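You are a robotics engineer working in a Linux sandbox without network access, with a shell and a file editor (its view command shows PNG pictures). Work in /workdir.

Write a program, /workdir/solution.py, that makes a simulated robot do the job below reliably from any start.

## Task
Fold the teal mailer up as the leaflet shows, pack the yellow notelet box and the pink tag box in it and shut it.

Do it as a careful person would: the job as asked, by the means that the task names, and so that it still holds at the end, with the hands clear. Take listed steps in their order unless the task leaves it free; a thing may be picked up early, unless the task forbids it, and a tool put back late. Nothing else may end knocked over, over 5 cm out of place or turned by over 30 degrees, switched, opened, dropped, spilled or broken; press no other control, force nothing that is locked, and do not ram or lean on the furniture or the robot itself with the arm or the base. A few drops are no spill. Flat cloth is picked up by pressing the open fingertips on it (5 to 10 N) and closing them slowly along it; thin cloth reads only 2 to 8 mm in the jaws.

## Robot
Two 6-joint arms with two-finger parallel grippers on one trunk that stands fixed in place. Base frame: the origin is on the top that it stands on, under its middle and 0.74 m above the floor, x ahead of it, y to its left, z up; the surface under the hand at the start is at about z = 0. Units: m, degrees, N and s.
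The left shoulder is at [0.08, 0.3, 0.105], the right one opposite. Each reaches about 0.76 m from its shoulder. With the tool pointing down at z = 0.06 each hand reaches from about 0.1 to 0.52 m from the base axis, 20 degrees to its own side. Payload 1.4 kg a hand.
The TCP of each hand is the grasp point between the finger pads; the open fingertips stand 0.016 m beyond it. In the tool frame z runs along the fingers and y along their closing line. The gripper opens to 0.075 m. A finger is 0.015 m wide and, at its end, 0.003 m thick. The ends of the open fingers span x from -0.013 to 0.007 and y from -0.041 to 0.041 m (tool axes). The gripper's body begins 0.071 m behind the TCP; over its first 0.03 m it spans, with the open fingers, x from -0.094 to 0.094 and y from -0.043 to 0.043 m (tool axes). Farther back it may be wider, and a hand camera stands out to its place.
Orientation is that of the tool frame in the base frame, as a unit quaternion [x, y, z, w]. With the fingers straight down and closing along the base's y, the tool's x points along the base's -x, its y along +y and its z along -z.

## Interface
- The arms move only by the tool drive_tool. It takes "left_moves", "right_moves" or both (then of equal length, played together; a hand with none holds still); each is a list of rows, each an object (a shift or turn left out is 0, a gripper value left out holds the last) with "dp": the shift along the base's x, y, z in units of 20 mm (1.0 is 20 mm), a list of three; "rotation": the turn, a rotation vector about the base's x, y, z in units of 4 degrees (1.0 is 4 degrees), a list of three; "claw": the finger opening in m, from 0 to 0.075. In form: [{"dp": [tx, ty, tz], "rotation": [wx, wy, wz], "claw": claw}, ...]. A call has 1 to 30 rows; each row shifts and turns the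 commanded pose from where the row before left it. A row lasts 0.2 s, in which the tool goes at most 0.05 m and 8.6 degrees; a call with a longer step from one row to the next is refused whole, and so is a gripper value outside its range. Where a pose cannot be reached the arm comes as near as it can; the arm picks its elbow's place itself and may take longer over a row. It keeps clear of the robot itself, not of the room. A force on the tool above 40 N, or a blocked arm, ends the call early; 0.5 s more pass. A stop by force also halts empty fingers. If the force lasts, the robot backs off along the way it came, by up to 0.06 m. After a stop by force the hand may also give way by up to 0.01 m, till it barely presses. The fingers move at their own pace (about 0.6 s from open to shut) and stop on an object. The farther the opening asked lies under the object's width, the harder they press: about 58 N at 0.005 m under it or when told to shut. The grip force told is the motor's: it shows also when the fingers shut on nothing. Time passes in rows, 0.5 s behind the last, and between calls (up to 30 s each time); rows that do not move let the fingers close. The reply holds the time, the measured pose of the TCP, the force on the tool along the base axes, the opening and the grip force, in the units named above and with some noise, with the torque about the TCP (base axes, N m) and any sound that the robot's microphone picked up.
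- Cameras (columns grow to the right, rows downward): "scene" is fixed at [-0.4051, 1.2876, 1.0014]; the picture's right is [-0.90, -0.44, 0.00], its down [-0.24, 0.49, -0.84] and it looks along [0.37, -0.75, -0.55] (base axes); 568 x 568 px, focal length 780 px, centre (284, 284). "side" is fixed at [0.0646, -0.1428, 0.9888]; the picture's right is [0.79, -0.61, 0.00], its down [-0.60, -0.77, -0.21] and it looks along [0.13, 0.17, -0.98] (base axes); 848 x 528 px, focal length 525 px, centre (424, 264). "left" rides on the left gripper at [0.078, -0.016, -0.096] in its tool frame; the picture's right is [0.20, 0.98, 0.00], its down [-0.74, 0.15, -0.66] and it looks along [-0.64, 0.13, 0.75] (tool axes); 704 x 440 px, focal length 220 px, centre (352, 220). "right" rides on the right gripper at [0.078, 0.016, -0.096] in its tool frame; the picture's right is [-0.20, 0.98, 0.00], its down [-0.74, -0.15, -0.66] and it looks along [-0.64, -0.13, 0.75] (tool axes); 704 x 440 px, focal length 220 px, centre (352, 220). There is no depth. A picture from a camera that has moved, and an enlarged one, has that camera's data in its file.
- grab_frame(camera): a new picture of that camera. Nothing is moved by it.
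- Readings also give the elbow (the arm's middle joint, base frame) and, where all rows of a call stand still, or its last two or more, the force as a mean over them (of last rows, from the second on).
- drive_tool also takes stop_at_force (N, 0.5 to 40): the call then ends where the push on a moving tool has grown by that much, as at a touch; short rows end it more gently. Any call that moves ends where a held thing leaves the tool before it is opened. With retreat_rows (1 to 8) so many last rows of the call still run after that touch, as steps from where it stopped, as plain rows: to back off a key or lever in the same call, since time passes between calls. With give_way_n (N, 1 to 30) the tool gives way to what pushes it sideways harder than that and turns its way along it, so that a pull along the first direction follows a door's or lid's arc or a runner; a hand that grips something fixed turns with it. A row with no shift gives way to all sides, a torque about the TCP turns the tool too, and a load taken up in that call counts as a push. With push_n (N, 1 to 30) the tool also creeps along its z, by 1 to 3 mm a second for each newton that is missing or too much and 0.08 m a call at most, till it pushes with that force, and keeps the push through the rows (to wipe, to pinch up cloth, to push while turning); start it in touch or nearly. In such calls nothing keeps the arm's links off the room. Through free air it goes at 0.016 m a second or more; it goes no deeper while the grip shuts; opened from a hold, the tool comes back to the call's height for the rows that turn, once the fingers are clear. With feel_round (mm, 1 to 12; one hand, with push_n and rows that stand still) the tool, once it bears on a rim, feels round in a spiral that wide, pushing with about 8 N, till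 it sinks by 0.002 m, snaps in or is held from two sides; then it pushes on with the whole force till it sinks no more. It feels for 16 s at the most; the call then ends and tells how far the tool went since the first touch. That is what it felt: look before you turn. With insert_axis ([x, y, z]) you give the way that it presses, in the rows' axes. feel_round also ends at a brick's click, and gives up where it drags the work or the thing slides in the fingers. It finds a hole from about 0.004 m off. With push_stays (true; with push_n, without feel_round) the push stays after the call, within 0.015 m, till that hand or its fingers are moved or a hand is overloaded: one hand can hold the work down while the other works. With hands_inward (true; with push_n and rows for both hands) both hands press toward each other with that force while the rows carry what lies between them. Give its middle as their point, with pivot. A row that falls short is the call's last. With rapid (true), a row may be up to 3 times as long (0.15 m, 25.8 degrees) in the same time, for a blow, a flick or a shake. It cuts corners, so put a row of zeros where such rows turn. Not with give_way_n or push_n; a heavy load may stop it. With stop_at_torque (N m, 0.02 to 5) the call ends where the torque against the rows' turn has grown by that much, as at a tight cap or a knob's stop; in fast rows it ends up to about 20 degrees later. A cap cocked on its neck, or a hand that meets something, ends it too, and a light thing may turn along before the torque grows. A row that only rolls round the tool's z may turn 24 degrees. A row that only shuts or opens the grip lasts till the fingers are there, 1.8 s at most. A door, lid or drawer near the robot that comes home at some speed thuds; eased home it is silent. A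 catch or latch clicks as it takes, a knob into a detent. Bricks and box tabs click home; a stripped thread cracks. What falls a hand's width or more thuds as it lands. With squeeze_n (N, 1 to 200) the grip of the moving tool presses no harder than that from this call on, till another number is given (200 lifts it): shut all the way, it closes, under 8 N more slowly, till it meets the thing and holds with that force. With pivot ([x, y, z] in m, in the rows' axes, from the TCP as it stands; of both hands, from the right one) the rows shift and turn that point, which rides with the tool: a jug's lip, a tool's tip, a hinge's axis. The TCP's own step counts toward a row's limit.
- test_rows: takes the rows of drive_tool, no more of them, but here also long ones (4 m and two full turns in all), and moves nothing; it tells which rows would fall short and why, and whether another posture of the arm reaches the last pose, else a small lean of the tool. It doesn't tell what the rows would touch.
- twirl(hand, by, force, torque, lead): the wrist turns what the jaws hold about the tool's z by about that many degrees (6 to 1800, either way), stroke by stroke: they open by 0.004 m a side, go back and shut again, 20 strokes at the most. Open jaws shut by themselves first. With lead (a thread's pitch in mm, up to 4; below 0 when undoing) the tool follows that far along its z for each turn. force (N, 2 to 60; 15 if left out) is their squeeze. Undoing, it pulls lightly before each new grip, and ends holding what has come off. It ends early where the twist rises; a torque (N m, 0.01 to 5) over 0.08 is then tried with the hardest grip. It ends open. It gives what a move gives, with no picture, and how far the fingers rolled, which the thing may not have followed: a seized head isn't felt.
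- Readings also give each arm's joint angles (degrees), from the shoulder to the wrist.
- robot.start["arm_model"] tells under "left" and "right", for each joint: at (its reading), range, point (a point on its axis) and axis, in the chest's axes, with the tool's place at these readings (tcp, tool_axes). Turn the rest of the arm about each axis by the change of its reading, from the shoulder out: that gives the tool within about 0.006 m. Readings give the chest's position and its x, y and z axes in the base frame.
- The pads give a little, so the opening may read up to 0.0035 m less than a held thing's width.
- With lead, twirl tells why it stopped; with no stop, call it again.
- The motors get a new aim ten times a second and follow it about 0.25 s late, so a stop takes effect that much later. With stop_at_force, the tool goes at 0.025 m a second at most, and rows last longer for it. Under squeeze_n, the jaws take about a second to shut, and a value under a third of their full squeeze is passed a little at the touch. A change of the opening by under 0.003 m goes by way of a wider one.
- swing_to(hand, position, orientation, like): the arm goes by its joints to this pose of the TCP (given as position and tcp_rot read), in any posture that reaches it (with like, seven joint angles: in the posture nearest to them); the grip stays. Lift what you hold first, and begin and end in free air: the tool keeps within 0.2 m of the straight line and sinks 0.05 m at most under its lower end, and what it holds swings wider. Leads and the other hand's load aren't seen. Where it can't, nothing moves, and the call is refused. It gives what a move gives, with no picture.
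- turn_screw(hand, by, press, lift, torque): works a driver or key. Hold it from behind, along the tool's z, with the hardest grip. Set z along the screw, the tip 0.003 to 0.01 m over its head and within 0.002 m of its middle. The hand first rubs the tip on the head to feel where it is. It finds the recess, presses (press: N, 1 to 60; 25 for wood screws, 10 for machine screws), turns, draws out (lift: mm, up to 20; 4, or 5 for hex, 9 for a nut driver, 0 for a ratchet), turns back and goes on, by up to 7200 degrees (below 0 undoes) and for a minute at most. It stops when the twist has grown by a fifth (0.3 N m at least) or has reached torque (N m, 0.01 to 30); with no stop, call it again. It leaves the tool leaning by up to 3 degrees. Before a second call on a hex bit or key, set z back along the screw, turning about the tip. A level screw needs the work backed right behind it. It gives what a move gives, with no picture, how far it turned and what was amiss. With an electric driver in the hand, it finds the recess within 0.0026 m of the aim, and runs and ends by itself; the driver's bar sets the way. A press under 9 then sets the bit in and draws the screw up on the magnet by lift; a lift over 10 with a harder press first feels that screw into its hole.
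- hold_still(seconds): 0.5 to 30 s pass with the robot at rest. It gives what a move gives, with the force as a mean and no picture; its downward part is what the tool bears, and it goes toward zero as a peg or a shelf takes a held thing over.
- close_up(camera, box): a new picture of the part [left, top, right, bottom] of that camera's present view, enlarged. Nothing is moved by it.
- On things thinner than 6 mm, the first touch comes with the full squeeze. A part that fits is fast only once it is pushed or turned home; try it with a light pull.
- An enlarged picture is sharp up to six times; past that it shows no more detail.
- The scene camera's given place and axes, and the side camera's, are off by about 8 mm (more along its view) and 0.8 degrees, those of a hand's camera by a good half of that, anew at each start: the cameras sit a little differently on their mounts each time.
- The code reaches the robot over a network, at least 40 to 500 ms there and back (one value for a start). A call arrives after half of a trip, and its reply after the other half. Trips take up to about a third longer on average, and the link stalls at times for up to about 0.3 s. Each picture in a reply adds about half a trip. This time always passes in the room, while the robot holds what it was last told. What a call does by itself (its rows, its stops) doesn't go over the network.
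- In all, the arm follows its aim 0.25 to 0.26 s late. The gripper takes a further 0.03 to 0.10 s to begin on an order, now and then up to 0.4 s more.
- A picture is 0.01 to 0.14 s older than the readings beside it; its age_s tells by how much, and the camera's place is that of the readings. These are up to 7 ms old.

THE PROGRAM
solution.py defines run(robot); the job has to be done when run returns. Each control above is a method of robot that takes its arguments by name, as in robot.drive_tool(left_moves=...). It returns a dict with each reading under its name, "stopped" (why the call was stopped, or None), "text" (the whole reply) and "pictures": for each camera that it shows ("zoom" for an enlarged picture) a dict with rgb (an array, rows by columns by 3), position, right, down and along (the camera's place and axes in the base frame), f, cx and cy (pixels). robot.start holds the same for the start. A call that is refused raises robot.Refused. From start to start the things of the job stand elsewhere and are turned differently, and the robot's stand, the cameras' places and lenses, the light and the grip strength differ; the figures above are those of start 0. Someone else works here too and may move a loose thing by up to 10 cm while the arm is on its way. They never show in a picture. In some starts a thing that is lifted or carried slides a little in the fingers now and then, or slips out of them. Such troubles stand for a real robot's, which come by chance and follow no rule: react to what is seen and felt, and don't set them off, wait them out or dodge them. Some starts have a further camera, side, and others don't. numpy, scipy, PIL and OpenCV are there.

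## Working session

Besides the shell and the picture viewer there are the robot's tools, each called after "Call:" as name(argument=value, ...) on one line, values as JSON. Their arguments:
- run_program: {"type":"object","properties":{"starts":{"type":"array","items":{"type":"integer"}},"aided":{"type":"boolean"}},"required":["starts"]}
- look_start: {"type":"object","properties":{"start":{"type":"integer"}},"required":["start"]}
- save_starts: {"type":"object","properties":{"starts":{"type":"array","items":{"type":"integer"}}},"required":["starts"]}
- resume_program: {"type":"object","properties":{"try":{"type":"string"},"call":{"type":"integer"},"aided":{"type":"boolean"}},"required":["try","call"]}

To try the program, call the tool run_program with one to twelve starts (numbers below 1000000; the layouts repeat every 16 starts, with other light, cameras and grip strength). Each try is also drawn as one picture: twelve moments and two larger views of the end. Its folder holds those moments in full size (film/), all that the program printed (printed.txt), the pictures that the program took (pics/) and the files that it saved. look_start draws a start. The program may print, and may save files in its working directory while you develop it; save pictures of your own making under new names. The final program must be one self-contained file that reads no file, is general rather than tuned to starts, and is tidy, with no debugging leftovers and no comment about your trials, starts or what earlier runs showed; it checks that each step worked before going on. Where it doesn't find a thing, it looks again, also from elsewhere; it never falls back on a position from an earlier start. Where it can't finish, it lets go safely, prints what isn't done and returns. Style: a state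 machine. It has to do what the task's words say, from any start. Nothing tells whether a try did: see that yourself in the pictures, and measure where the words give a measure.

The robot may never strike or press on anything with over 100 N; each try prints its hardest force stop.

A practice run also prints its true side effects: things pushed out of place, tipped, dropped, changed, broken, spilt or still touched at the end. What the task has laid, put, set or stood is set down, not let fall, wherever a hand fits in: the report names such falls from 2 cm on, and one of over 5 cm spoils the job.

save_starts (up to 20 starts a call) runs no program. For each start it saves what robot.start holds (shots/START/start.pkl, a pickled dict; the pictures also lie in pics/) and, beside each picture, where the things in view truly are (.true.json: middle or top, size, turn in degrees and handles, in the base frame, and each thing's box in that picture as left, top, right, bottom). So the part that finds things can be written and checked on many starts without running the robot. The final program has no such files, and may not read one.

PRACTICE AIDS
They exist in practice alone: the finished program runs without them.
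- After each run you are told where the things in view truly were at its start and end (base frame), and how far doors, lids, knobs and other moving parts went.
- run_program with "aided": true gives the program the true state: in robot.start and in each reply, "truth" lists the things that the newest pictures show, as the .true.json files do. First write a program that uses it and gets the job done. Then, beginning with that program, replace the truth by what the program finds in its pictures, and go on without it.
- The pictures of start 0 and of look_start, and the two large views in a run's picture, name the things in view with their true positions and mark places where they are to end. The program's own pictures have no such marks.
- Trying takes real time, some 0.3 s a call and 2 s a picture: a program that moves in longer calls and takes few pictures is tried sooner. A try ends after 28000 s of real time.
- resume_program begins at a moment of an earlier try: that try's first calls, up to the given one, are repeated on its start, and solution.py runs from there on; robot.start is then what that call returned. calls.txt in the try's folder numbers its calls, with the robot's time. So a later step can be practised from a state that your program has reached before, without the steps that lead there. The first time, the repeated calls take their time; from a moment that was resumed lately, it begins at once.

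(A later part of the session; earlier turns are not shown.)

Call:
run_program(starts=[52,55,49,56,53,59], aided=true)

```text
start 52: the program ran to its end; ended at 952 s after 302 calls; force stops 0; side effects: none; picture: runs/073_start52/film.png
truly, at the start (base frame, m): teal mailer middle [0.16, -0.071, 0.002], turned 89.0 degrees; yellow notelet box middle [0.015, -0.45, 0.009], turned 138.0 degrees; teal mailer inside top [0.156, -0.071, 0.003], turned 89.0 degrees; pink tag box middle [0.126, 0.421, 0.009], turned -177.0 degrees; teal mailer left front ear middle [0.242, -0.183, 0.002], turned to -0.0 degrees (shut 90.0, open 0.0); teal mailer left inner wall middle [0.156, -0.253, 0.002], turned to 0.0 degrees (shut 90.0, open 0.0); teal mailer left wall top middle [0.157, -0.221, 0.002], turned to 0.0 degrees (shut 90.0, open 0.0); teal mailer left outer wall middle [0.157, -0.189, 0.002], turned to -0.0 degrees (shut 90.0, open 0.0); teal mailer front wall middle [0.245, -0.073, 0.002], turned to 0.0 degrees (shut 90.0, open 0.0); teal mailer left back ear middle [0.073, -0.179, 0.002], turned to 0.0 degrees (shut 90.0, open 0.0); teal mailer right front ear middle [0.246, 0.037, 0.002], turned to -0.0 degrees (shut 90.0, open 0.0); teal mailer right inner wall middle [0.164, 0.11, 0.002], turned to 0.0 degrees (shut 90.0, open 0.0); teal mailer back wall middle [0.074, -0.07, 0.002], turned to -0.0 degrees (shut 90.0, open 0.0); teal mailer right wall top middle [0.163, 0.078, 0.002], turned to 0.0 degrees (shut 90.0, open 0.0); teal mailer right outer wall middle [0.162, 0.046, 0.002], turned to -0.0 degrees (shut 90.0, open 0.0); teal mailer left lid wing middle [-0.013, -0.166, 0.002], turned to 0.0 degrees (shut 90.0, open 0.0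)
truly, at the end (base frame, m): teal mailer middle [0.157, -0.001, 0.002], turned -95.0 degrees; yellow notelet box middle [0.015, -0.45, 0.009], turned 138.0 degrees; teal mailer inside top [0.161, -0.001, 0.003], turned -95.0 degrees; pink tag box middle [0.126, 0.421, 0.009], turned -177.0 degrees; teal mailer left inner wall middle [0.172, 0.18, 0.002], turned to 0.3 degrees (shut 90.0, open 0.0); teal mailer right inner wall middle [0.142, -0.182, 0.002], turned to 0.1 degrees (shut 90.0, open 0.0); teal mailer left wall top middle [0.17, 0.149, 0.002], turned to -0.3 degrees (shut 90.0, open 0.0); teal mailer right wall top middle [0.145, -0.15, 0.002], turned to 0.4 degrees (shut 90.0, open 0.0); teal mailer right back ear middle [0.232, -0.117, 0.002], turned to 0.7 degrees (shut 90.0, open 0.0); teal mailer left back ear middle [0.25, 0.102, 0.002], turned to 0.4 degrees (shut 90.0, open 0.0); teal mailer left outer wall middle [0.167, 0.116, 0.002], turned to 0.0 degrees (shut 90.0, open 0.0); teal mailer right lid wing middle [0.319, -0.113, 0.002], turned to 0.0 degrees (shut 90.0, open 0.0); teal mailer right outer wall middle [0.148, -0.118, 0.002], turned to 0.0 degrees (shut 90.0, open 0.0); teal mailer left lid wing middle [0.335, 0.083, 0.002], turned to 0.0 degrees (shut 90.0, open 0.0); teal mailer left front ear middle [0.082, 0.116, 0.002], turned to 0.1 degrees (shut 90.0, open 0.0); teal mailer right front ear middle [0.064, -0.103, 0.002], turned to 0.2 degrees (shut 90.0, open 0.0)
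truly, parts that move: teal mailer left front ear turns from 90 (shut) to 0 (open) degrees: -0 at the start, -0 to 0.1 on the way, 0.1 at the end; teal mailer left inner wall turns from 90 (shut) to 0 (open) degrees: 0 at the start, 0 to 0.3 on the way, 0.3 at the end; teal mailer left wall top turns from 90 (shut) to 0 (open) degrees: 0 at the start, -0.3 to 0 on the way, -0.3 at the end; teal mailer left outer wall turns from 90 (shut) to 0 (open) degrees: -0 at the start, -0 to 0.2 on the way, 0 at the end; teal mailer front wall turns from 90 (shut) to 0 (open) degrees: 0 at the start, 0 to 0.2 on the way, 0.2 at the end; teal mailer left back ear turns from 90 (shut) to 0 (open) degrees: 0 at the start, 0 to 0.4 on the way, 0.4 at the end; teal mailer right front ear turns from 90 (shut) to 0 (open) degrees: -0 at the start, -0 to 0.2 on the way, 0.2 at the end; teal mailer right inner wall turns from 90 (shut) to 0 (open) degrees: 0 at the start, 0 to 0.5 on the way, 0.1 at the end
survey clear bring bring bring bring bring bring bring bring bring bring | missing ['the front wall is not folded', 'the back wall is not folded', 'the left front ear is not folded', 'the left back ear is not folded', 'the left outer wall is not folded', 'the right front ear is not folded', 'the right back ear is not folded', 'the right outer wall is not folded', 'the yellow notelet box is not packed', 'the pink tag box is not packed', 'the lid is not shut']

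start 55: the program ran to its end; ended at 297 s after 112 calls; force stops 0; side effects: none; picture: runs/073_start55/film.png
truly, at the start (base frame, m): teal mailer middle [0.21, -0.158, 0.002], turned 51.0 degrees; yellow notelet box middle [0.205, -0.48, 0.009], turned -110.0 degrees; teal mailer inside top [0.207, -0.156, 0.003], turned 51.0 degrees; pink tag box middle [0.006, 0.134, 0.009], turned -24.0 degrees; teal mailer front wall middle [0.276, -0.212, 0.002], turned to 0.0 degrees (shut 90.0, open 0.0); teal mailer right front ear middle [0.344, -0.126, 0.002], turned to -0.0 degrees (shut 90.0, open 0.0); teal mailer left front ear middle [0.206, -0.296, 0.002], turned to -0.0 degrees (shut 90.0, open 0.0); teal mailer right outer wall middle [0.283, -0.067, 0.002], turned to -0.0 degrees (shut 90.0, open 0.0); teal mailer left outer wall middle [0.136, -0.25, 0.002], turned to -0.0 degrees (shut 90.0, open 0.0); teal mailer right wall top middle [0.304, -0.042, 0.002], turned to 0.0 degrees (shut 90.0, open 0.0); teal mailer left wall top middle [0.116, -0.275, 0.002], turned to 0.0 degrees (shut 90.0, open 0.0); teal mailer right inner wall middle [0.324, -0.017, 0.002], turned to 0.0 degrees (shut 90.0, open 0.0); teal mailer left inner wall middle [0.096, -0.3, 0.002], turned to 0.0 degrees (shut 90.0, open 0.0); teal mailer back wall middle [0.143, -0.104, 0.002], turned to -0.0 degrees (shut 90.0, open 0.0); teal mailer right back ear middle [0.213, -0.02, 0.002], turned to 0.0 degrees (shut 90.0, open 0.0); teal mailer left back ear middle [0.075, -0.191, 0.002], turned to 0.0 degrees (shut 90.0, open 0.0)
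truly, at the end (base frame, m): teal mailer middle [0.197, -0.019, 0.002], turned -93.0 degrees; yellow notelet box middle [0.205, -0.48, 0.009], turned -110.0 degrees; teal mailer inside top [0.201, -0.019, 0.003], turned -93.0 degrees; pink tag box middle [0.254, 0.311, 0.009], turned -1.0 degrees; teal mailer right inner wall middle [0.188, -0.2, 0.002], turned to 0.0 degrees (shut 90.0, open 0.0); teal mailer left inner wall middle [0.206, 0.163, 0.002], turned to 0.0 degrees (shut 90.0, open 0.0); teal mailer right wall top middle [0.19, -0.168, 0.002], turned to -0.0 degrees (shut 90.0, open 0.0); teal mailer right back ear middle [0.276, -0.132, 0.002], turned to 0.4 degrees (shut 90.0, open 0.0); teal mailer left wall top middle [0.205, 0.131, 0.002], turned to 0.0 degrees (shut 90.0, open 0.0); teal mailer right outer wall middle [0.191, -0.136, 0.002], turned to 0.0 degrees (shut 90.0, open 0.0); teal mailer left outer wall middle [0.203, 0.099, 0.002], turned to 0.0 degrees (shut 90.0, open 0.0); teal mailer right lid wing middle [0.362, -0.125, 0.002], turned to 0.2 degrees (shut 90.0, open 0.0); teal mailer left back ear middle [0.287, 0.087, 0.002], turned to 0.2 degrees (shut 90.0, open 0.0); teal mailer right front ear middle [0.108, -0.124, 0.002], turned to 0.1 degrees (shut 90.0, open 0.0); teal mailer left front ear middle [0.119, 0.095, 0.002], turned to 0.2 degrees (shut 90.0, open 0.0); teal mailer left lid wing middle [0.372, 0.071, 0.002], turned to 0.1 degrees (shut 90.0, open 0.0)
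truly, parts that move: teal mailer front wall turns from 90 (shut) to 0 (open) degrees: 0 at the start, 0 to 0.1 on the way, 0.1 at the end; teal mailer right front ear turns from 90 (shut) to 0 (open) degrees: -0 at the start, -0.1 to 0.8 on the way, 0.1 at the end; teal mailer left front ear turns from 90 (shut) to 0 (open) degrees: -0 at the start, -0 to 0.2 on the way, 0.2 at the end; teal mailer right outer wall turns from 90 (shut) to 0 (open) degrees: -0 at the start, -0.1 to -0 on the way, 0 at the end; teal mailer left outer wall turns from 90 (shut) to 0 (open) degrees: -0 at the start, -0 to 0.1 on the way, 0 at the end; teal mailer right wall top turns from 90 (shut) to 0 (open) degrees: 0 at the start, 0 to 0.7 on the way, -0 at the end; teal mailer left wall top turns from 90 (shut) to 0 (open) degrees: 0 at the start, 0 to 0 on the way, 0 at the end; teal mailer right inner wall turns from 90 (shut) to 0 (open) degrees: 0 at the start, 0 to 0 on the way, 0 at the end
survey clear bring bring bring | missing ['the front wall is not folded', 'the back wall is not folded', 'the left front ear is not folded', 'the left back ear is not folded', 'the left outer wall is not folded', 'the right front ear is not folded', 'the right back ear is not folded', 'the right outer wall is not folded', 'the yellow notelet box is not packed', 'the pink tag box is not packed', 'the lid is not shut']

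start 49: the program ran to its end; ended at 335 s after 118 calls; force stops 0; side effects: none; picture: runs/073_start49/film.png
truly, at the start (base frame, m): teal mailer middle [0.165, 0.098, 0.002], turned -58.0 degrees; yellow notelet box middle [0.267, 0.351, 0.009], turned 154.0 degrees; teal mailer inside top [0.168, 0.1, 0.003], turned -58.0 degrees; pink tag box middle [0.207, -0.182, 0.009], turned -28.0 degrees; teal mailer tuck flap middle [0.376, 0.231, 0.002], turned to -0.0 degrees (shut 90.0, open 0.0); teal mailer lid middle [0.308, 0.188, 0.002], turned to -0.0 degrees (shut 90.0, open 0.0); teal mailer left lid wing middle [0.257, 0.272, 0.002], turned to 0.0 degrees (shut 90.0, open 0.0); teal mailer right lid wing middle [0.361, 0.105, 0.002], turned to 0.0 degrees (shut 90.0, open 0.0); teal mailer back wall middle [0.237, 0.144, 0.002], turned to -0.0 degrees (shut 90.0, open 0.0); teal mailer left back ear middle [0.178, 0.236, 0.002], turned to 0.0 degrees (shut 90.0, open 0.0); mailer leaflet middle [0.549, 0.079, 0.133], turned -92.0 degrees; teal mailer right back ear middle [0.294, 0.05, 0.002], turned to 0.0 degrees (shut 90.0, open 0.0); teal mailer right inner wall middle [0.261, -0.056, 0.002], turned to 0.0 degrees (shut 90.0, open 0.0); teal mailer right wall top middle [0.244, -0.029, 0.002], turned to 0.0 degrees (shut 90.0, open 0.0); teal mailer left outer wall middle [0.102, 0.198, 0.002], turned to -0.0 degrees (shut 90.0, open 0.0); teal mailer left wall top middle [0.085, 0.225, 0.002], turned to 0.0 degrees (shut 90.0, open 0.0)
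truly, at the end (base frame, m): teal mailer middle [0.155, 0.017, 0.002], turned -87.0 degrees; yellow notelet box middle [0.267, 0.351, 0.009], turned 154.0 degrees; teal mailer inside top [0.159, 0.017, 0.003], turned -87.0 degrees; pink tag box middle [0.261, -0.313, 0.009], turned -1.0 degrees; teal mailer left inner wall middle [0.146, 0.199, 0.002], turned to -0.0 degrees (shut 90.0, open 0.0); teal mailer left back ear middle [0.234, 0.131, 0.002], turned to 0.1 degrees (shut 90.0, open 0.0); teal mailer left wall top middle [0.148, 0.167, 0.002], turned to 0.5 degrees (shut 90.0, open 0.0); teal mailer right inner wall middle [0.163, -0.164, 0.002], turned to 0.0 degrees (shut 90.0, open 0.0); teal mailer left lid wing middle [0.32, 0.124, 0.002], turned to 0.0 degrees (shut 90.0, open 0.0); teal mailer left outer wall middle [0.149, 0.135, 0.002], turned to -0.0 degrees (shut 90.0, open 0.0); teal mailer right wall top middle [0.162, -0.132, 0.002], turned to -0.1 degrees (shut 90.0, open 0.0); teal mailer right back ear middle [0.244, -0.088, 0.002], turned to 0.0 degrees (shut 90.0, open 0.0); teal mailer right outer wall middle [0.16, -0.1, 0.002], turned to 0.0 degrees (shut 90.0, open 0.0); teal mailer right lid wing middle [0.33, -0.073, 0.002], turned to -0.0 degrees (shut 90.0, open 0.0); teal mailer left front ear middle [0.066, 0.123, 0.002], turned to 0.1 degrees (shut 90.0, open 0.0); teal mailer back wall middle [0.24, 0.021, 0.002], turned to 0.0 degrees (shut 90.0, open 0.0)
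truly, parts that move: teal mailer tuck flap turns from 90 (shut) to 0 (open) degrees: -0 at the start, -0 to -0 on the way, -0 at the end; teal mailer lid turns from 90 (shut) to 0 (open) degrees: -0 at the start, -0 to -0 on the way, 0 at the end; teal mailer left lid wing turns from 90 (shut) to 0 (open) degrees: 0 at the start, 0 to 0 on the way, 0 at the end; teal mailer right lid wing turns from 90 (shut) to 0 (open) degrees: 0 at the start, 0 to 0 on the way, -0 at the end; teal mailer back wall turns from 90 (shut) to 0 (open) degrees: -0 at the start, -0 to -0 on the way, 0 at the end; teal mailer left back ear turns from 90 (shut) to 0 (open) degrees: 0 at the start, 0 to 0.1 on the way, 0.1 at the end; teal mailer right back ear turns from 90 (shut) to 0 (open) degrees: 0 at the start, 0 to 0 on the way, 0 at the end; teal mailer right inner wall turns from 90 (shut) to 0 (open) degrees: 0 at the start, 0 to 0.1 on the way, 0 at the end
survey clear bring bring bring | missing ['the front wall is not folded', 'the back wall is not folded', 'the left front ear is not folded', 'the left back ear is not folded', 'the left outer wall is not folded', 'the right front ear is not folded', 'the right back ear is not folded', 'the right outer wall is not folded', 'the yellow notelet box is not packed', 'the pink tag box is not packed', 'the lid is not shut']

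start 56: the program ran to its end; ended at 525 s after 196 calls; force stops 1, the hardest at 40 N; side effects: none; picture: runs/073_start56/film.png
truly, at the start (base frame, m): teal mailer middle [0.186, -0.114, 0.002], turned 111.0 degrees; yellow notelet box middle [0.171, -0.493, 0.009], turned -5.0 degrees; teal mailer inside top [0.183, -0.115, 0.003], turned 111.0 degrees; pink tag box middle [0.22, 0.227, 0.009], turned 62.0 degrees; teal mailer left front ear middle [0.304, -0.186, 0.002], turned to -0.0 degrees (shut 90.0, open 0.0); teal mailer left inner wall middle [0.252, -0.283, 0.002], turned to 0.0 degrees (shut 90.0, open 0.0); teal mailer left wall top middle [0.24, -0.254, 0.002], turned to 0.0 degrees (shut 90.0, open 0.0); teal mailer left outer wall middle [0.229, -0.223, 0.002], turned to -0.0 degrees (shut 90.0, open 0.0); teal mailer front wall middle [0.266, -0.083, 0.002], turned to 0.0 degrees (shut 90.0, open 0.0); teal mailer left back ear middle [0.147, -0.246, 0.002], turned to 0.0 degrees (shut 90.0, open 0.0); teal mailer right front ear middle [0.225, 0.019, 0.002], turned to -0.0 degrees (shut 90.0, open 0.0); teal mailer back wall middle [0.106, -0.145, 0.002], turned to -0.0 degrees (shut 90.0, open 0.0); teal mailer left lid wing middle [0.063, -0.267, 0.002], turned to 0.0 degrees (shut 90.0, open 0.0); teal mailer right inner wall middle [0.121, 0.056, 0.002], turned to 0.0 degrees (shut 90.0, open 0.0); teal mailer right wall top middle [0.132, 0.026, 0.002], turned to 0.0 degrees (shut 90.0, open 0.0); teal mailer right outer wall middle [0.144, -0.004, 0.002], turned to -0.0 degrees (shut 90.0, open 0.0)
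truly, at the end (base frame, m): teal mailer middle [0.18, 0.013, 0.002], turned -96.0 degrees; yellow notelet box middle [0.171, -0.493, 0.009], turned -5.0 degrees; teal mailer inside top [0.184, 0.012, 0.003], turned -96.0 degrees; pink tag box middle [0.266, 0.312, 0.009], turned 179.0 degrees; teal mailer left inner wall middle [0.198, 0.194, 0.002], turned to 0.0 degrees (shut 90.0, open 0.0); teal mailer left wall top middle [0.195, 0.162, 0.002], turned to -0.0 degrees (shut 90.0, open 0.0); teal mailer right inner wall middle [0.161, -0.168, 0.002], turned to -0.0 degrees (shut 90.0, open 0.0); teal mailer left outer wall middle [0.192, 0.13, 0.002], turned to 0.5 degrees (shut 90.0, open 0.0); teal mailer left back ear middle [0.275, 0.114, 0.002], turned to 0.1 degrees (shut 90.0, open 0.0); teal mailer right wall top middle [0.165, -0.136, 0.002], turned to 0.0 degrees (shut 90.0, open 0.0); teal mailer right back ear middle [0.252, -0.105, 0.002], turned to 0.3 degrees (shut 90.0, open 0.0); teal mailer right lid wing middle [0.339, -0.102, 0.002], turned to 0.2 degrees (shut 90.0, open 0.0); teal mailer right outer wall middle [0.168, -0.104, 0.002], turned to 0.0 degrees (shut 90.0, open 0.0); teal mailer left lid wing middle [0.359, 0.093, 0.002], turned to 0.1 degrees (shut 90.0, open 0.0); teal mailer left front ear middle [0.107, 0.131, 0.002], turned to 0.1 degrees (shut 90.0, open 0.0); teal mailer right front ear middle [0.085, -0.088, 0.002], turned to 0.4 degrees (shut 90.0, open 0.0)
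truly, parts that move: teal mailer left front ear turns from 90 (shut) to 0 (open) degrees: -0 at the start, -0 to 0.4 on the way, 0.1 at the end; teal mailer left inner wall turns from 90 (shut) to 0 (open) degrees: 0 at the start, 0 to 0.2 on the way, 0 at the end; teal mailer left wall top turns from 90 (shut) to 0 (open) degrees: 0 at the start, -0.1 to 0 on the way, -0 at the end; teal mailer left outer wall turns from 90 (shut) to 0 (open) degrees: -0 at the start, -0 to 0.5 on the way, 0.5 at the end; teal mailer front wall turns from 90 (shut) to 0 (open) degrees: 0 at the start, 0 to 0.3 on the way, 0.1 at the end; teal mailer left back ear turns from 90 (shut) to 0 (open) degrees: 0 at the start, 0 to 0.2 on the way, 0.1 at the end; teal mailer right front ear turns from 90 (shut) to 0 (open) degrees: -0 at the start, -0 to 0.4 on the way, 0.4 at the end; teal mailer back wall turns from 90 (shut) to 0 (open) degrees: -0 at the start, -0 to -0 on the way, 0 at the end
survey clear bring bring bring bring bring | missing ['the front wall is not folded', 'the back wall is not folded', 'the left front ear is not folded', 'the left back ear is not folded', 'the left outer wall is not folded', 'the right front ear is not folded', 'the right back ear is not folded', 'the right outer wall is not folded', 'the yellow notelet box is not packed', 'the pink tag box is not packed', 'the lid is not shut']

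start 53: the program ran to its end; ended at 424 s after 176 calls; force stops 0; side effects: none; picture: runs/073_start53/film.png
truly, at the start (base frame, m): teal mailer middle [0.251, 0.12, 0.002], turned 88.0 degrees; yellow notelet box middle [0.057, -0.12, 0.009], turned -180.0 degrees; teal mailer inside top [0.247, 0.121, 0.003], turned 88.0 degrees; pink tag box middle [0.144, 0.426, 0.009], turned -110.0 degrees; teal mailer left inner wall middle [0.244, -0.061, 0.002], turned to 0.0 degrees (shut 90.0, open 0.0); wood letter r middle [0.113, 0.42, -0.19], turned 90.0 degrees; teal mailer left wall top middle [0.245, -0.029, 0.002], turned to 0.0 degrees (shut 90.0, open 0.0); teal mailer left front ear middle [0.331, 0.007, 0.002], turned to -0.0 degrees (shut 90.0, open 0.0); wood letter y middle [0.175, 0.42, -0.19], turned 90.0 degrees; teal mailer right inner wall middle [0.259, 0.302, 0.002], turned to 0.0 degrees (shut 90.0, open 0.0); teal mailer right lid wing middle [0.085, 0.225, 0.002], turned to 0.0 degrees (shut 90.0, open 0.0); teal mailer left outer wall middle [0.247, 0.003, 0.002], turned to -0.0 degrees (shut 90.0, open 0.0); wood letter p middle [0.113, 0.35, -0.19], turned 90.0 degrees; teal mailer right back ear middle [0.172, 0.234, 0.002], turned to 0.0 degrees (shut 90.0, open 0.0); wood letter h middle [0.237, -0.21, -0.19], turned 90.0 degrees; teal mailer right wall top middle [0.257, 0.27, 0.002], turned to 0.0 degrees (shut 90.0, open 0.0)
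truly, at the end (base frame, m): teal mailer middle [0.186, -0.006, 0.002], turned -89.0 degrees; yellow notelet box middle [0.271, -0.37, 0.009], turned 180.0 degrees; teal mailer inside top [0.19, -0.006, 0.003], turned -89.0 degrees; pink tag box middle [0.144, 0.426, 0.009], turned -110.0 degrees; teal mailer right inner wall middle [0.189, -0.187, 0.002], turned to -0.0 degrees (shut 90.0, open 0.0); teal mailer left inner wall middle [0.183, 0.176, 0.003], turned to 0.0 degrees (shut 90.0, open 0.0); teal mailer right wall top middle [0.189, -0.156, 0.002], turned to -0.0 degrees (shut 90.0, open 0.0); teal mailer left wall top middle [0.184, 0.144, 0.002], turned to -0.0 degrees (shut 90.0, open 0.0); teal mailer right back ear middle [0.272, -0.114, 0.002], turned to 0.1 degrees (shut 90.0, open 0.0); teal mailer left back ear middle [0.268, 0.106, 0.002], turned to 0.2 degrees (shut 90.0, open 0.0); teal mailer right outer wall middle [0.188, -0.123, 0.002], turned to 0.0 degrees (shut 90.0, open 0.0); teal mailer left outer wall middle [0.184, 0.112, 0.002], turned to 0.6 degrees (shut 90.0, open 0.0); teal mailer left lid wing middle [0.355, 0.096, 0.002], turned to 0.2 degrees (shut 90.0, open 0.0); teal mailer right lid wing middle [0.358, -0.101, 0.002], turned to 0.2 degrees (shut 90.0, open 0.0); teal mailer right front ear middle [0.104, -0.117, 0.002], turned to 0.0 degrees (shut 90.0, open 0.0); teal mailer left front ear middle [0.1, 0.103, 0.002], turned to 0.1 degrees (shut 90.0, open 0.0)
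truly, parts that move: teal mailer left inner wall turns from 90 (shut) to 0 (open) degrees: 0 at the start, 0 to 0.1 on the way, 0 at the end; teal mailer left wall top turns from 90 (shut) to 0 (open) degrees: 0 at the start, -0.1 to 0 on the way, -0 at the end; teal mailer left front ear turns from 90 (shut) to 0 (open) degrees: -0 at the start, -0 to 0.1 on the way, 0.1 at the end; teal mailer right inner wall turns from 90 (shut) to 0 (open) degrees: 0 at the start, 0 to 0 on the way, -0 at the end; teal mailer right lid wing turns from 90 (shut) to 0 (open) degrees: 0 at the start, 0 to 0.2 on the way, 0.2 at the end; teal mailer left outer wall turns from 90 (shut) to 0 (open) degrees: -0 at the start, -0 to 0.6 on the way, 0.6 at the end; teal mailer right back ear turns from 90 (shut) to 0 (open) degrees: 0 at the start, 0 to 0.1 on the way, 0.1 at the end; teal mailer right wall top turns from 90 (shut) to 0 (open) degrees: 0 at the start, 0 to 0 on the way, -0 at the end
survey clear bring bring bring bring | missing ['the front wall is not folded', 'the back wall is not folded', 'the left front ear is not folded', 'the left back ear is not folded', 'the left outer wall is not folded', 'the right front ear is not folded', 'the right back ear is not folded', 'the right outer wall is not folded', 'the yellow notelet box is not packed', 'the pink tag box is not packed', 'the lid is not shut']

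start 59: the program ran to its end; ended at 326 s after 131 calls; force stops 0; side effects: none; picture: runs/073_start59/film.png
truly, at the start (base frame, m): teal mailer middle [0.135, -0.13, 0.002], turned -110.0 degrees; yellow notelet box middle [0.279, 0.164, 0.009], turned 93.0 degrees; teal mailer inside top [0.138, -0.132, 0.003], turned -110.0 degrees; pink tag box middle [0.175, -0.521, 0.009], turned 30.0 degrees; teal mailer tuck flap middle [0.369, -0.215, 0.002], turned to -0.0 degrees (shut 90.0, open 0.0); teal mailer right lid wing middle [0.261, -0.281, 0.002], turned to 0.0 degrees (shut 90.0, open 0.0); mailer leaflet middle [0.538, -0.169, 0.133], turned -77.0 degrees; teal mailer lid middle [0.294, -0.188, 0.002], turned to -0.0 degrees (shut 90.0, open 0.0); teal mailer left lid wing middle [0.328, -0.096, 0.002], turned to 0.0 degrees (shut 90.0, open 0.0); teal mailer right back ear middle [0.176, -0.262, 0.002], turned to 0.0 degrees (shut 90.0, open 0.0); teal mailer back wall middle [0.215, -0.16, 0.002], turned to -0.0 degrees (shut 90.0, open 0.0); teal mailer left back ear middle [0.251, -0.056, 0.002], turned to 0.0 degrees (shut 90.0, open 0.0); teal mailer right outer wall middle [0.095, -0.241, 0.002], turned to -0.0 degrees (shut 90.0, open 0.0); teal mailer right wall top middle [0.084, -0.271, 0.002], turned to 0.0 degrees (shut 90.0, open 0.0); teal mailer left inner wall middle [0.196, 0.04, 0.002], turned to 0.0 degrees (shut 90.0, open 0.0); blue locking bar middle [0.3, -0.4, -0.183], turned -90.0 degrees
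truly, at the end (base frame, m): teal mailer middle [0.117, -0.01, 0.002], turned -85.0 degrees; yellow notelet box middle [0.27, 0.37, 0.009], turned -180.0 degrees; teal mailer inside top [0.121, -0.009, 0.003], turned -85.0 degrees; pink tag box middle [0.175, -0.521, 0.009], turned 30.0 degrees; teal mailer right inner wall middle [0.132, -0.191, 0.002], turned to 0.0 degrees (shut 90.0, open 0.0); teal mailer right wall top middle [0.129, -0.159, 0.002], turned to 0.0 degrees (shut 90.0, open 0.0); teal mailer right back ear middle [0.21, -0.112, 0.002], turned to 0.0 degrees (shut 90.0, open 0.0); teal mailer left lid wing middle [0.278, 0.102, 0.002], turned to 0.2 degrees (shut 90.0, open 0.0); teal mailer left back ear middle [0.191, 0.107, 0.002], turned to 0.1 degrees (shut 90.0, open 0.0); teal mailer left inner wall middle [0.102, 0.171, 0.002], turned to 0.0 degrees (shut 90.0, open 0.0); teal mailer right lid wing middle [0.295, -0.093, 0.002], turned to -0.0 degrees (shut 90.0, open 0.0); teal mailer right outer wall middle [0.127, -0.127, 0.002], turned to 0.0 degrees (shut 90.0, open 0.0); teal mailer left wall top middle [0.104, 0.14, 0.002], turned to 0.0 degrees (shut 90.0, open 0.0); teal mailer left outer wall middle [0.107, 0.107, 0.002], turned to 0.1 degrees (shut 90.0, open 0.0); mailer leaflet middle [0.538, -0.169, 0.133], turned -77.0 degrees; teal mailer right front ear middle [0.042, -0.126, 0.002], turned to 0.1 degrees (shut 90.0, open 0.0)
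truly, parts that move: teal mailer tuck flap turns from 90 (shut) to 0 (open) degrees: -0 at the start, -0 to 0.2 on the way, 0.2 at the end; teal mailer right lid wing turns from 90 (shut) to 0 (open) degrees: 0 at the start, 0 to 0.1 on the way, -0 at the end; teal mailer lid turns from 90 (shut) to 0 (open) degrees: -0 at the start, -0 to -0 on the way, 0 at the end; teal mailer left lid wing turns from 90 (shut) to 0 (open) degrees: 0 at the start, 0 to 0.2 on the way, 0.2 at the end; teal mailer right back ear turns from 90 (shut) to 0 (open) degrees: 0 at the start, 0 to 0 on the way, 0 at the end; teal mailer back wall turns from 90 (shut) to 0 (open) degrees: -0 at the start, -0 to -0 on the way, 0 at the end; teal mailer left back ear turns from 90 (shut) to 0 (open) degrees: 0 at the start, 0 to 0.1 on the way, 0.1 at the end; teal mailer right outer wall turns from 90 (shut) to 0 (open) degrees: -0 at the start, -0 to 0.1 on the way, 0 at the end
survey clear bring bring bring bring | missing ['the front wall is not folded', 'the back wall is not folded', 'the left front ear is not folded', 'the left back ear is not folded', 'the left outer wall is not folded', 'the right front ear is not folded', 'the right back ear is not folded', 'the right outer wall is not folded', 'the yellow notelet box is not packed', 'the pink tag box is not packed', 'the lid is not shut']
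```

```bash
cd /workdir; ls; wc -l src/*.py; cat solution.py; ls runs | tail -8
```

```text
__pycache__
build.py
cal0.py
chk.py
d1.py
d10.py
d11.py
d2.py
d3.py
d4.py
d5.py
d6.py
d7.py
d8.py
d9.py
dev.py
dry.py
ed.py
exp_062.py
fr.py
fr2.py
geo.py
job.py
kc.sh
kin.py
lab.py
lint.py
lk.py
m.py
off.py
pics
rect.py
rr.txt
runs
shots
shp.py
solution.py
src
src_071
src_072
start0
t1.py
t2.py
t3.py
t4.py
t5.py
t6.py
t7.py
top.py
v
vd.py
vis.py
   110 src/a_base.py
   251 src/b_arm.py
    97 src/c_mailer.py
   200 src/d_room.py
   319 src/e_sight.py
   134 src/f_hands.py
   174 src/f_look.py
   220 src/g_walls.py
    96 src/h_sides.py
   178 src/i_pack.py
   154 src/j_lid.py
   159 src/k_shove.py
   230 src/l_job.py
  2322 total
import sys; sys.path.insert(0,'/workdir')
from job import *
def run(robot): Dev(robot).go('survey','settle')
072_start36
072_start39
073_start49
073_start52
073_start53
073_start55
073_start56
073_start59
```

```bash
cd /workdir; cat runs/073_start52/log.txt | cut -c1-220 | head -150
```

```text
== survey
kept survey1.pkl 1.1
48s found |  B -0,0,0
199s calibrated [9, 11] |  B -0,0,0
199s goal 0.173 table [[-0.42, -0.47], [0.3, 0.45]] ['leaflet', 'prop', 'yellow notelet box', 'pink tag box'] |  B -0,0,0
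== clear
kept clear1.pkl 219.5
== bring
kept bring1.pkl 220.7
221s room for 5 shoves, leaving 0.08 |  B -0,0,0
221s room left pin [-60. -90.] tip [165.  58.] by -35 (20, 0) |  B -0,0,0
259s set |  B -0,0,0 t157,70,2
265s pushed -32 |  B 38,-53,-31 t212,-85,-1
266s pushed -34 |  B 39,-57,-32 t212,-94,-2
270s shoved |  B 4,-7,2 t-50,-93,47
290s fit 254/273 [] |  B 4,-7,2
290s LOOK err  |  B 0,-1,0
== bring
kept bring2.pkl 291.4
291s room for 4 shoves, leaving 0.06 |  B 0,-1,0
291s room left pin [  0. 145.] tip [165.  58.] by -50 (20, 0) |  B 0,-1,0
321s set |  B 0,-1,0 t169,69,-1
326s pushed -43 |  B -93,18,-38 t62,-28,-2
328s pushed -51 |  B -110,31,-47 t36,-36,-2
332s shoved |  B 18,-12,4 t-0,137,47
334s left hand out of reach, approached as far as the arm can: row 9 (row 9: the arm would meet the other arm; short by 0.012 m and 3.0 degrees) |  B 18,-12,4
351s fit 195/217 [] |  B 18,-12,4
351s LOOK err  |  B 1,1,0
== bring
kept bring3.pkl 352.6
353s room for 5 shoves, leaving 0.04 |  B 1,1,0
353s room right pin [60. 90.] tip [165.  58.] by -90 (35, -90) |  B 1,1,0
397s set |  B 0,-3,-1 t167,71,-1
402s pushed -58 |  B -58,62,-48 t86,-7,0
407s right hand out of reach, approached as far as the arm can: row 1 (row 1: the arm would meet the other arm; short by 0.022 m and 5.0 degrees) |  B -47,139,-85
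right hand out of reach, approached as far as the arm can: row 1 (row 1: the arm would meet the other arm; short by 0.022 m and 5.0 degrees)
433s fit 42/194 [] |  B -58,158,-89
433s fit 76/266 [] |  B -58,158,-89
451s fit 106/758 [] |  B -58,158,-89
451s fit 197/745 [] |  B -58,158,-89
461s fit 128/1006 [] |  B -58,158,-89
461s fit 304/976 [] |  B -58,158,-89
== bring
kept bring4.pkl 501.7
502s room for 7 shoves, leaving 0.09 |  B 0,-0,0
502s room right pin [-60.  30.] tip [120.1 145.1] by 10 (15, 90) |  B 0,-0,0
544s set |  B 1,-0,-0 t125,134,-1
546s pushed 4 |  B 4,4,3 t115,158,-2
547s pushed 11 |  B 10,14,11 t97,181,-2
551s shoved |  B 6,1,-0 t-57,31,55
579s fit 540/554 [] |  B 6,1,-0
579s LOOK err  |  B 1,-0,-0
== bring
kept bring5.pkl 581.2
581s room for 6 shoves, leaving 0.09 |  B 1,-0,-0
581s room right pin [ 0. 90.] tip [165.  58.] by -30 (15, 90) |  B 1,-0,-0
622s set |  B 1,-0,-0 t167,69,-2
626s pushed -18 |  B -18,-6,-13 t138,14,-1
628s pushed -35 |  B -43,-0,-30 t112,-25,-1
632s shoved |  B 16,-9,5 t11,89,56
660s fit 508/523 [] |  B 16,-9,5
660s LOOK err  |  B 1,0,0
== bring
kept bring6.pkl 662.0
662s room for 5 shoves, leaving 0.10 |  B 1,0,0
662s room left pin [  0. 200.] tip [-106.7  212.7] by 25 (35, 90) |  B 1,0,0
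706s set |  B -0,0,0 t-102,225,5
708s pushed -3 |  B -0,0,0 t-102,218,6
711s pushed 25 |  B 76,7,21 t-89,170,7
715s shoved |  B -13,-7,-4 t-3,200,44
744s fit 522/530 [] |  B -13,-7,-4
744s LOOK err  |  B 0,-1,0
== bring
kept bring7.pkl 745.8
746s room for 6 shoves, leaving 0.07 |  B 0,-1,0
746s room left pin [ 0. 90.] tip [-78. 246.] by -10 (20, 0) |  B 0,-1,0
788s set |  B 0,-1,0 t-86,240,5
790s pushed 3 |  B 0,-1,-0 t-83,237,4
792s pushed -10 |  B -9,3,-8 t-48,251,5
796s shoved |  B 6,4,2 t3,95,46
824s fit 521/538 [] |  B 6,4,2
824s LOOK err  |  B 1,0,-0
== bring
kept bring8.pkl 825.9
826s room for 2 shoves, leaving 0.10 |  B 1,0,-0
826s room left pin [120.  30.] tip [-120.1  145.1] by -25 (15, 90) |  B 1,0,-0
850s set |  B 1,0,-0 t-123,133,5
854s pushed -19 |  B -7,42,-19 t-72,222,4
856s pushed -26 |  B -5,58,-26 t-47,242,5
860s shoved |  B -4,-0,1 t116,28,50
892s fit 555/578 [] |  B -4,-0,1
892s LOOK err  |  B 0,-0,-0
== bring
kept bring9.pkl 893.7
894s room for 2 shoves, leaving 0.03 |  B 0,-0,-0
894s room right pin [-180.    0.] tip [120.1 145.1] by 15 (15, 90) |  B 0,-0,-0
914s set |  B 0,-0,-0 t127,135,-2
918s pushed 11 |  B -2,39,10 t88,204,-2
919s pushed 17 |  B -5,57,15 t70,229,-2
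923s shoved |  B 4,5,-1 t-176,9,53
950s fit 644/676 [] |  B 4,5,-2
950s LOOK err  |  B 1,-1,-0
== bring
kept bring10.pkl 952.3
END ['the front wall is not folded', 'the back wall is not folded', 'the left front ear is not folded', 'the left back ear is not folded', 'the left outer wall is not folded', 'the right front ear is not folded', 'the ri
```

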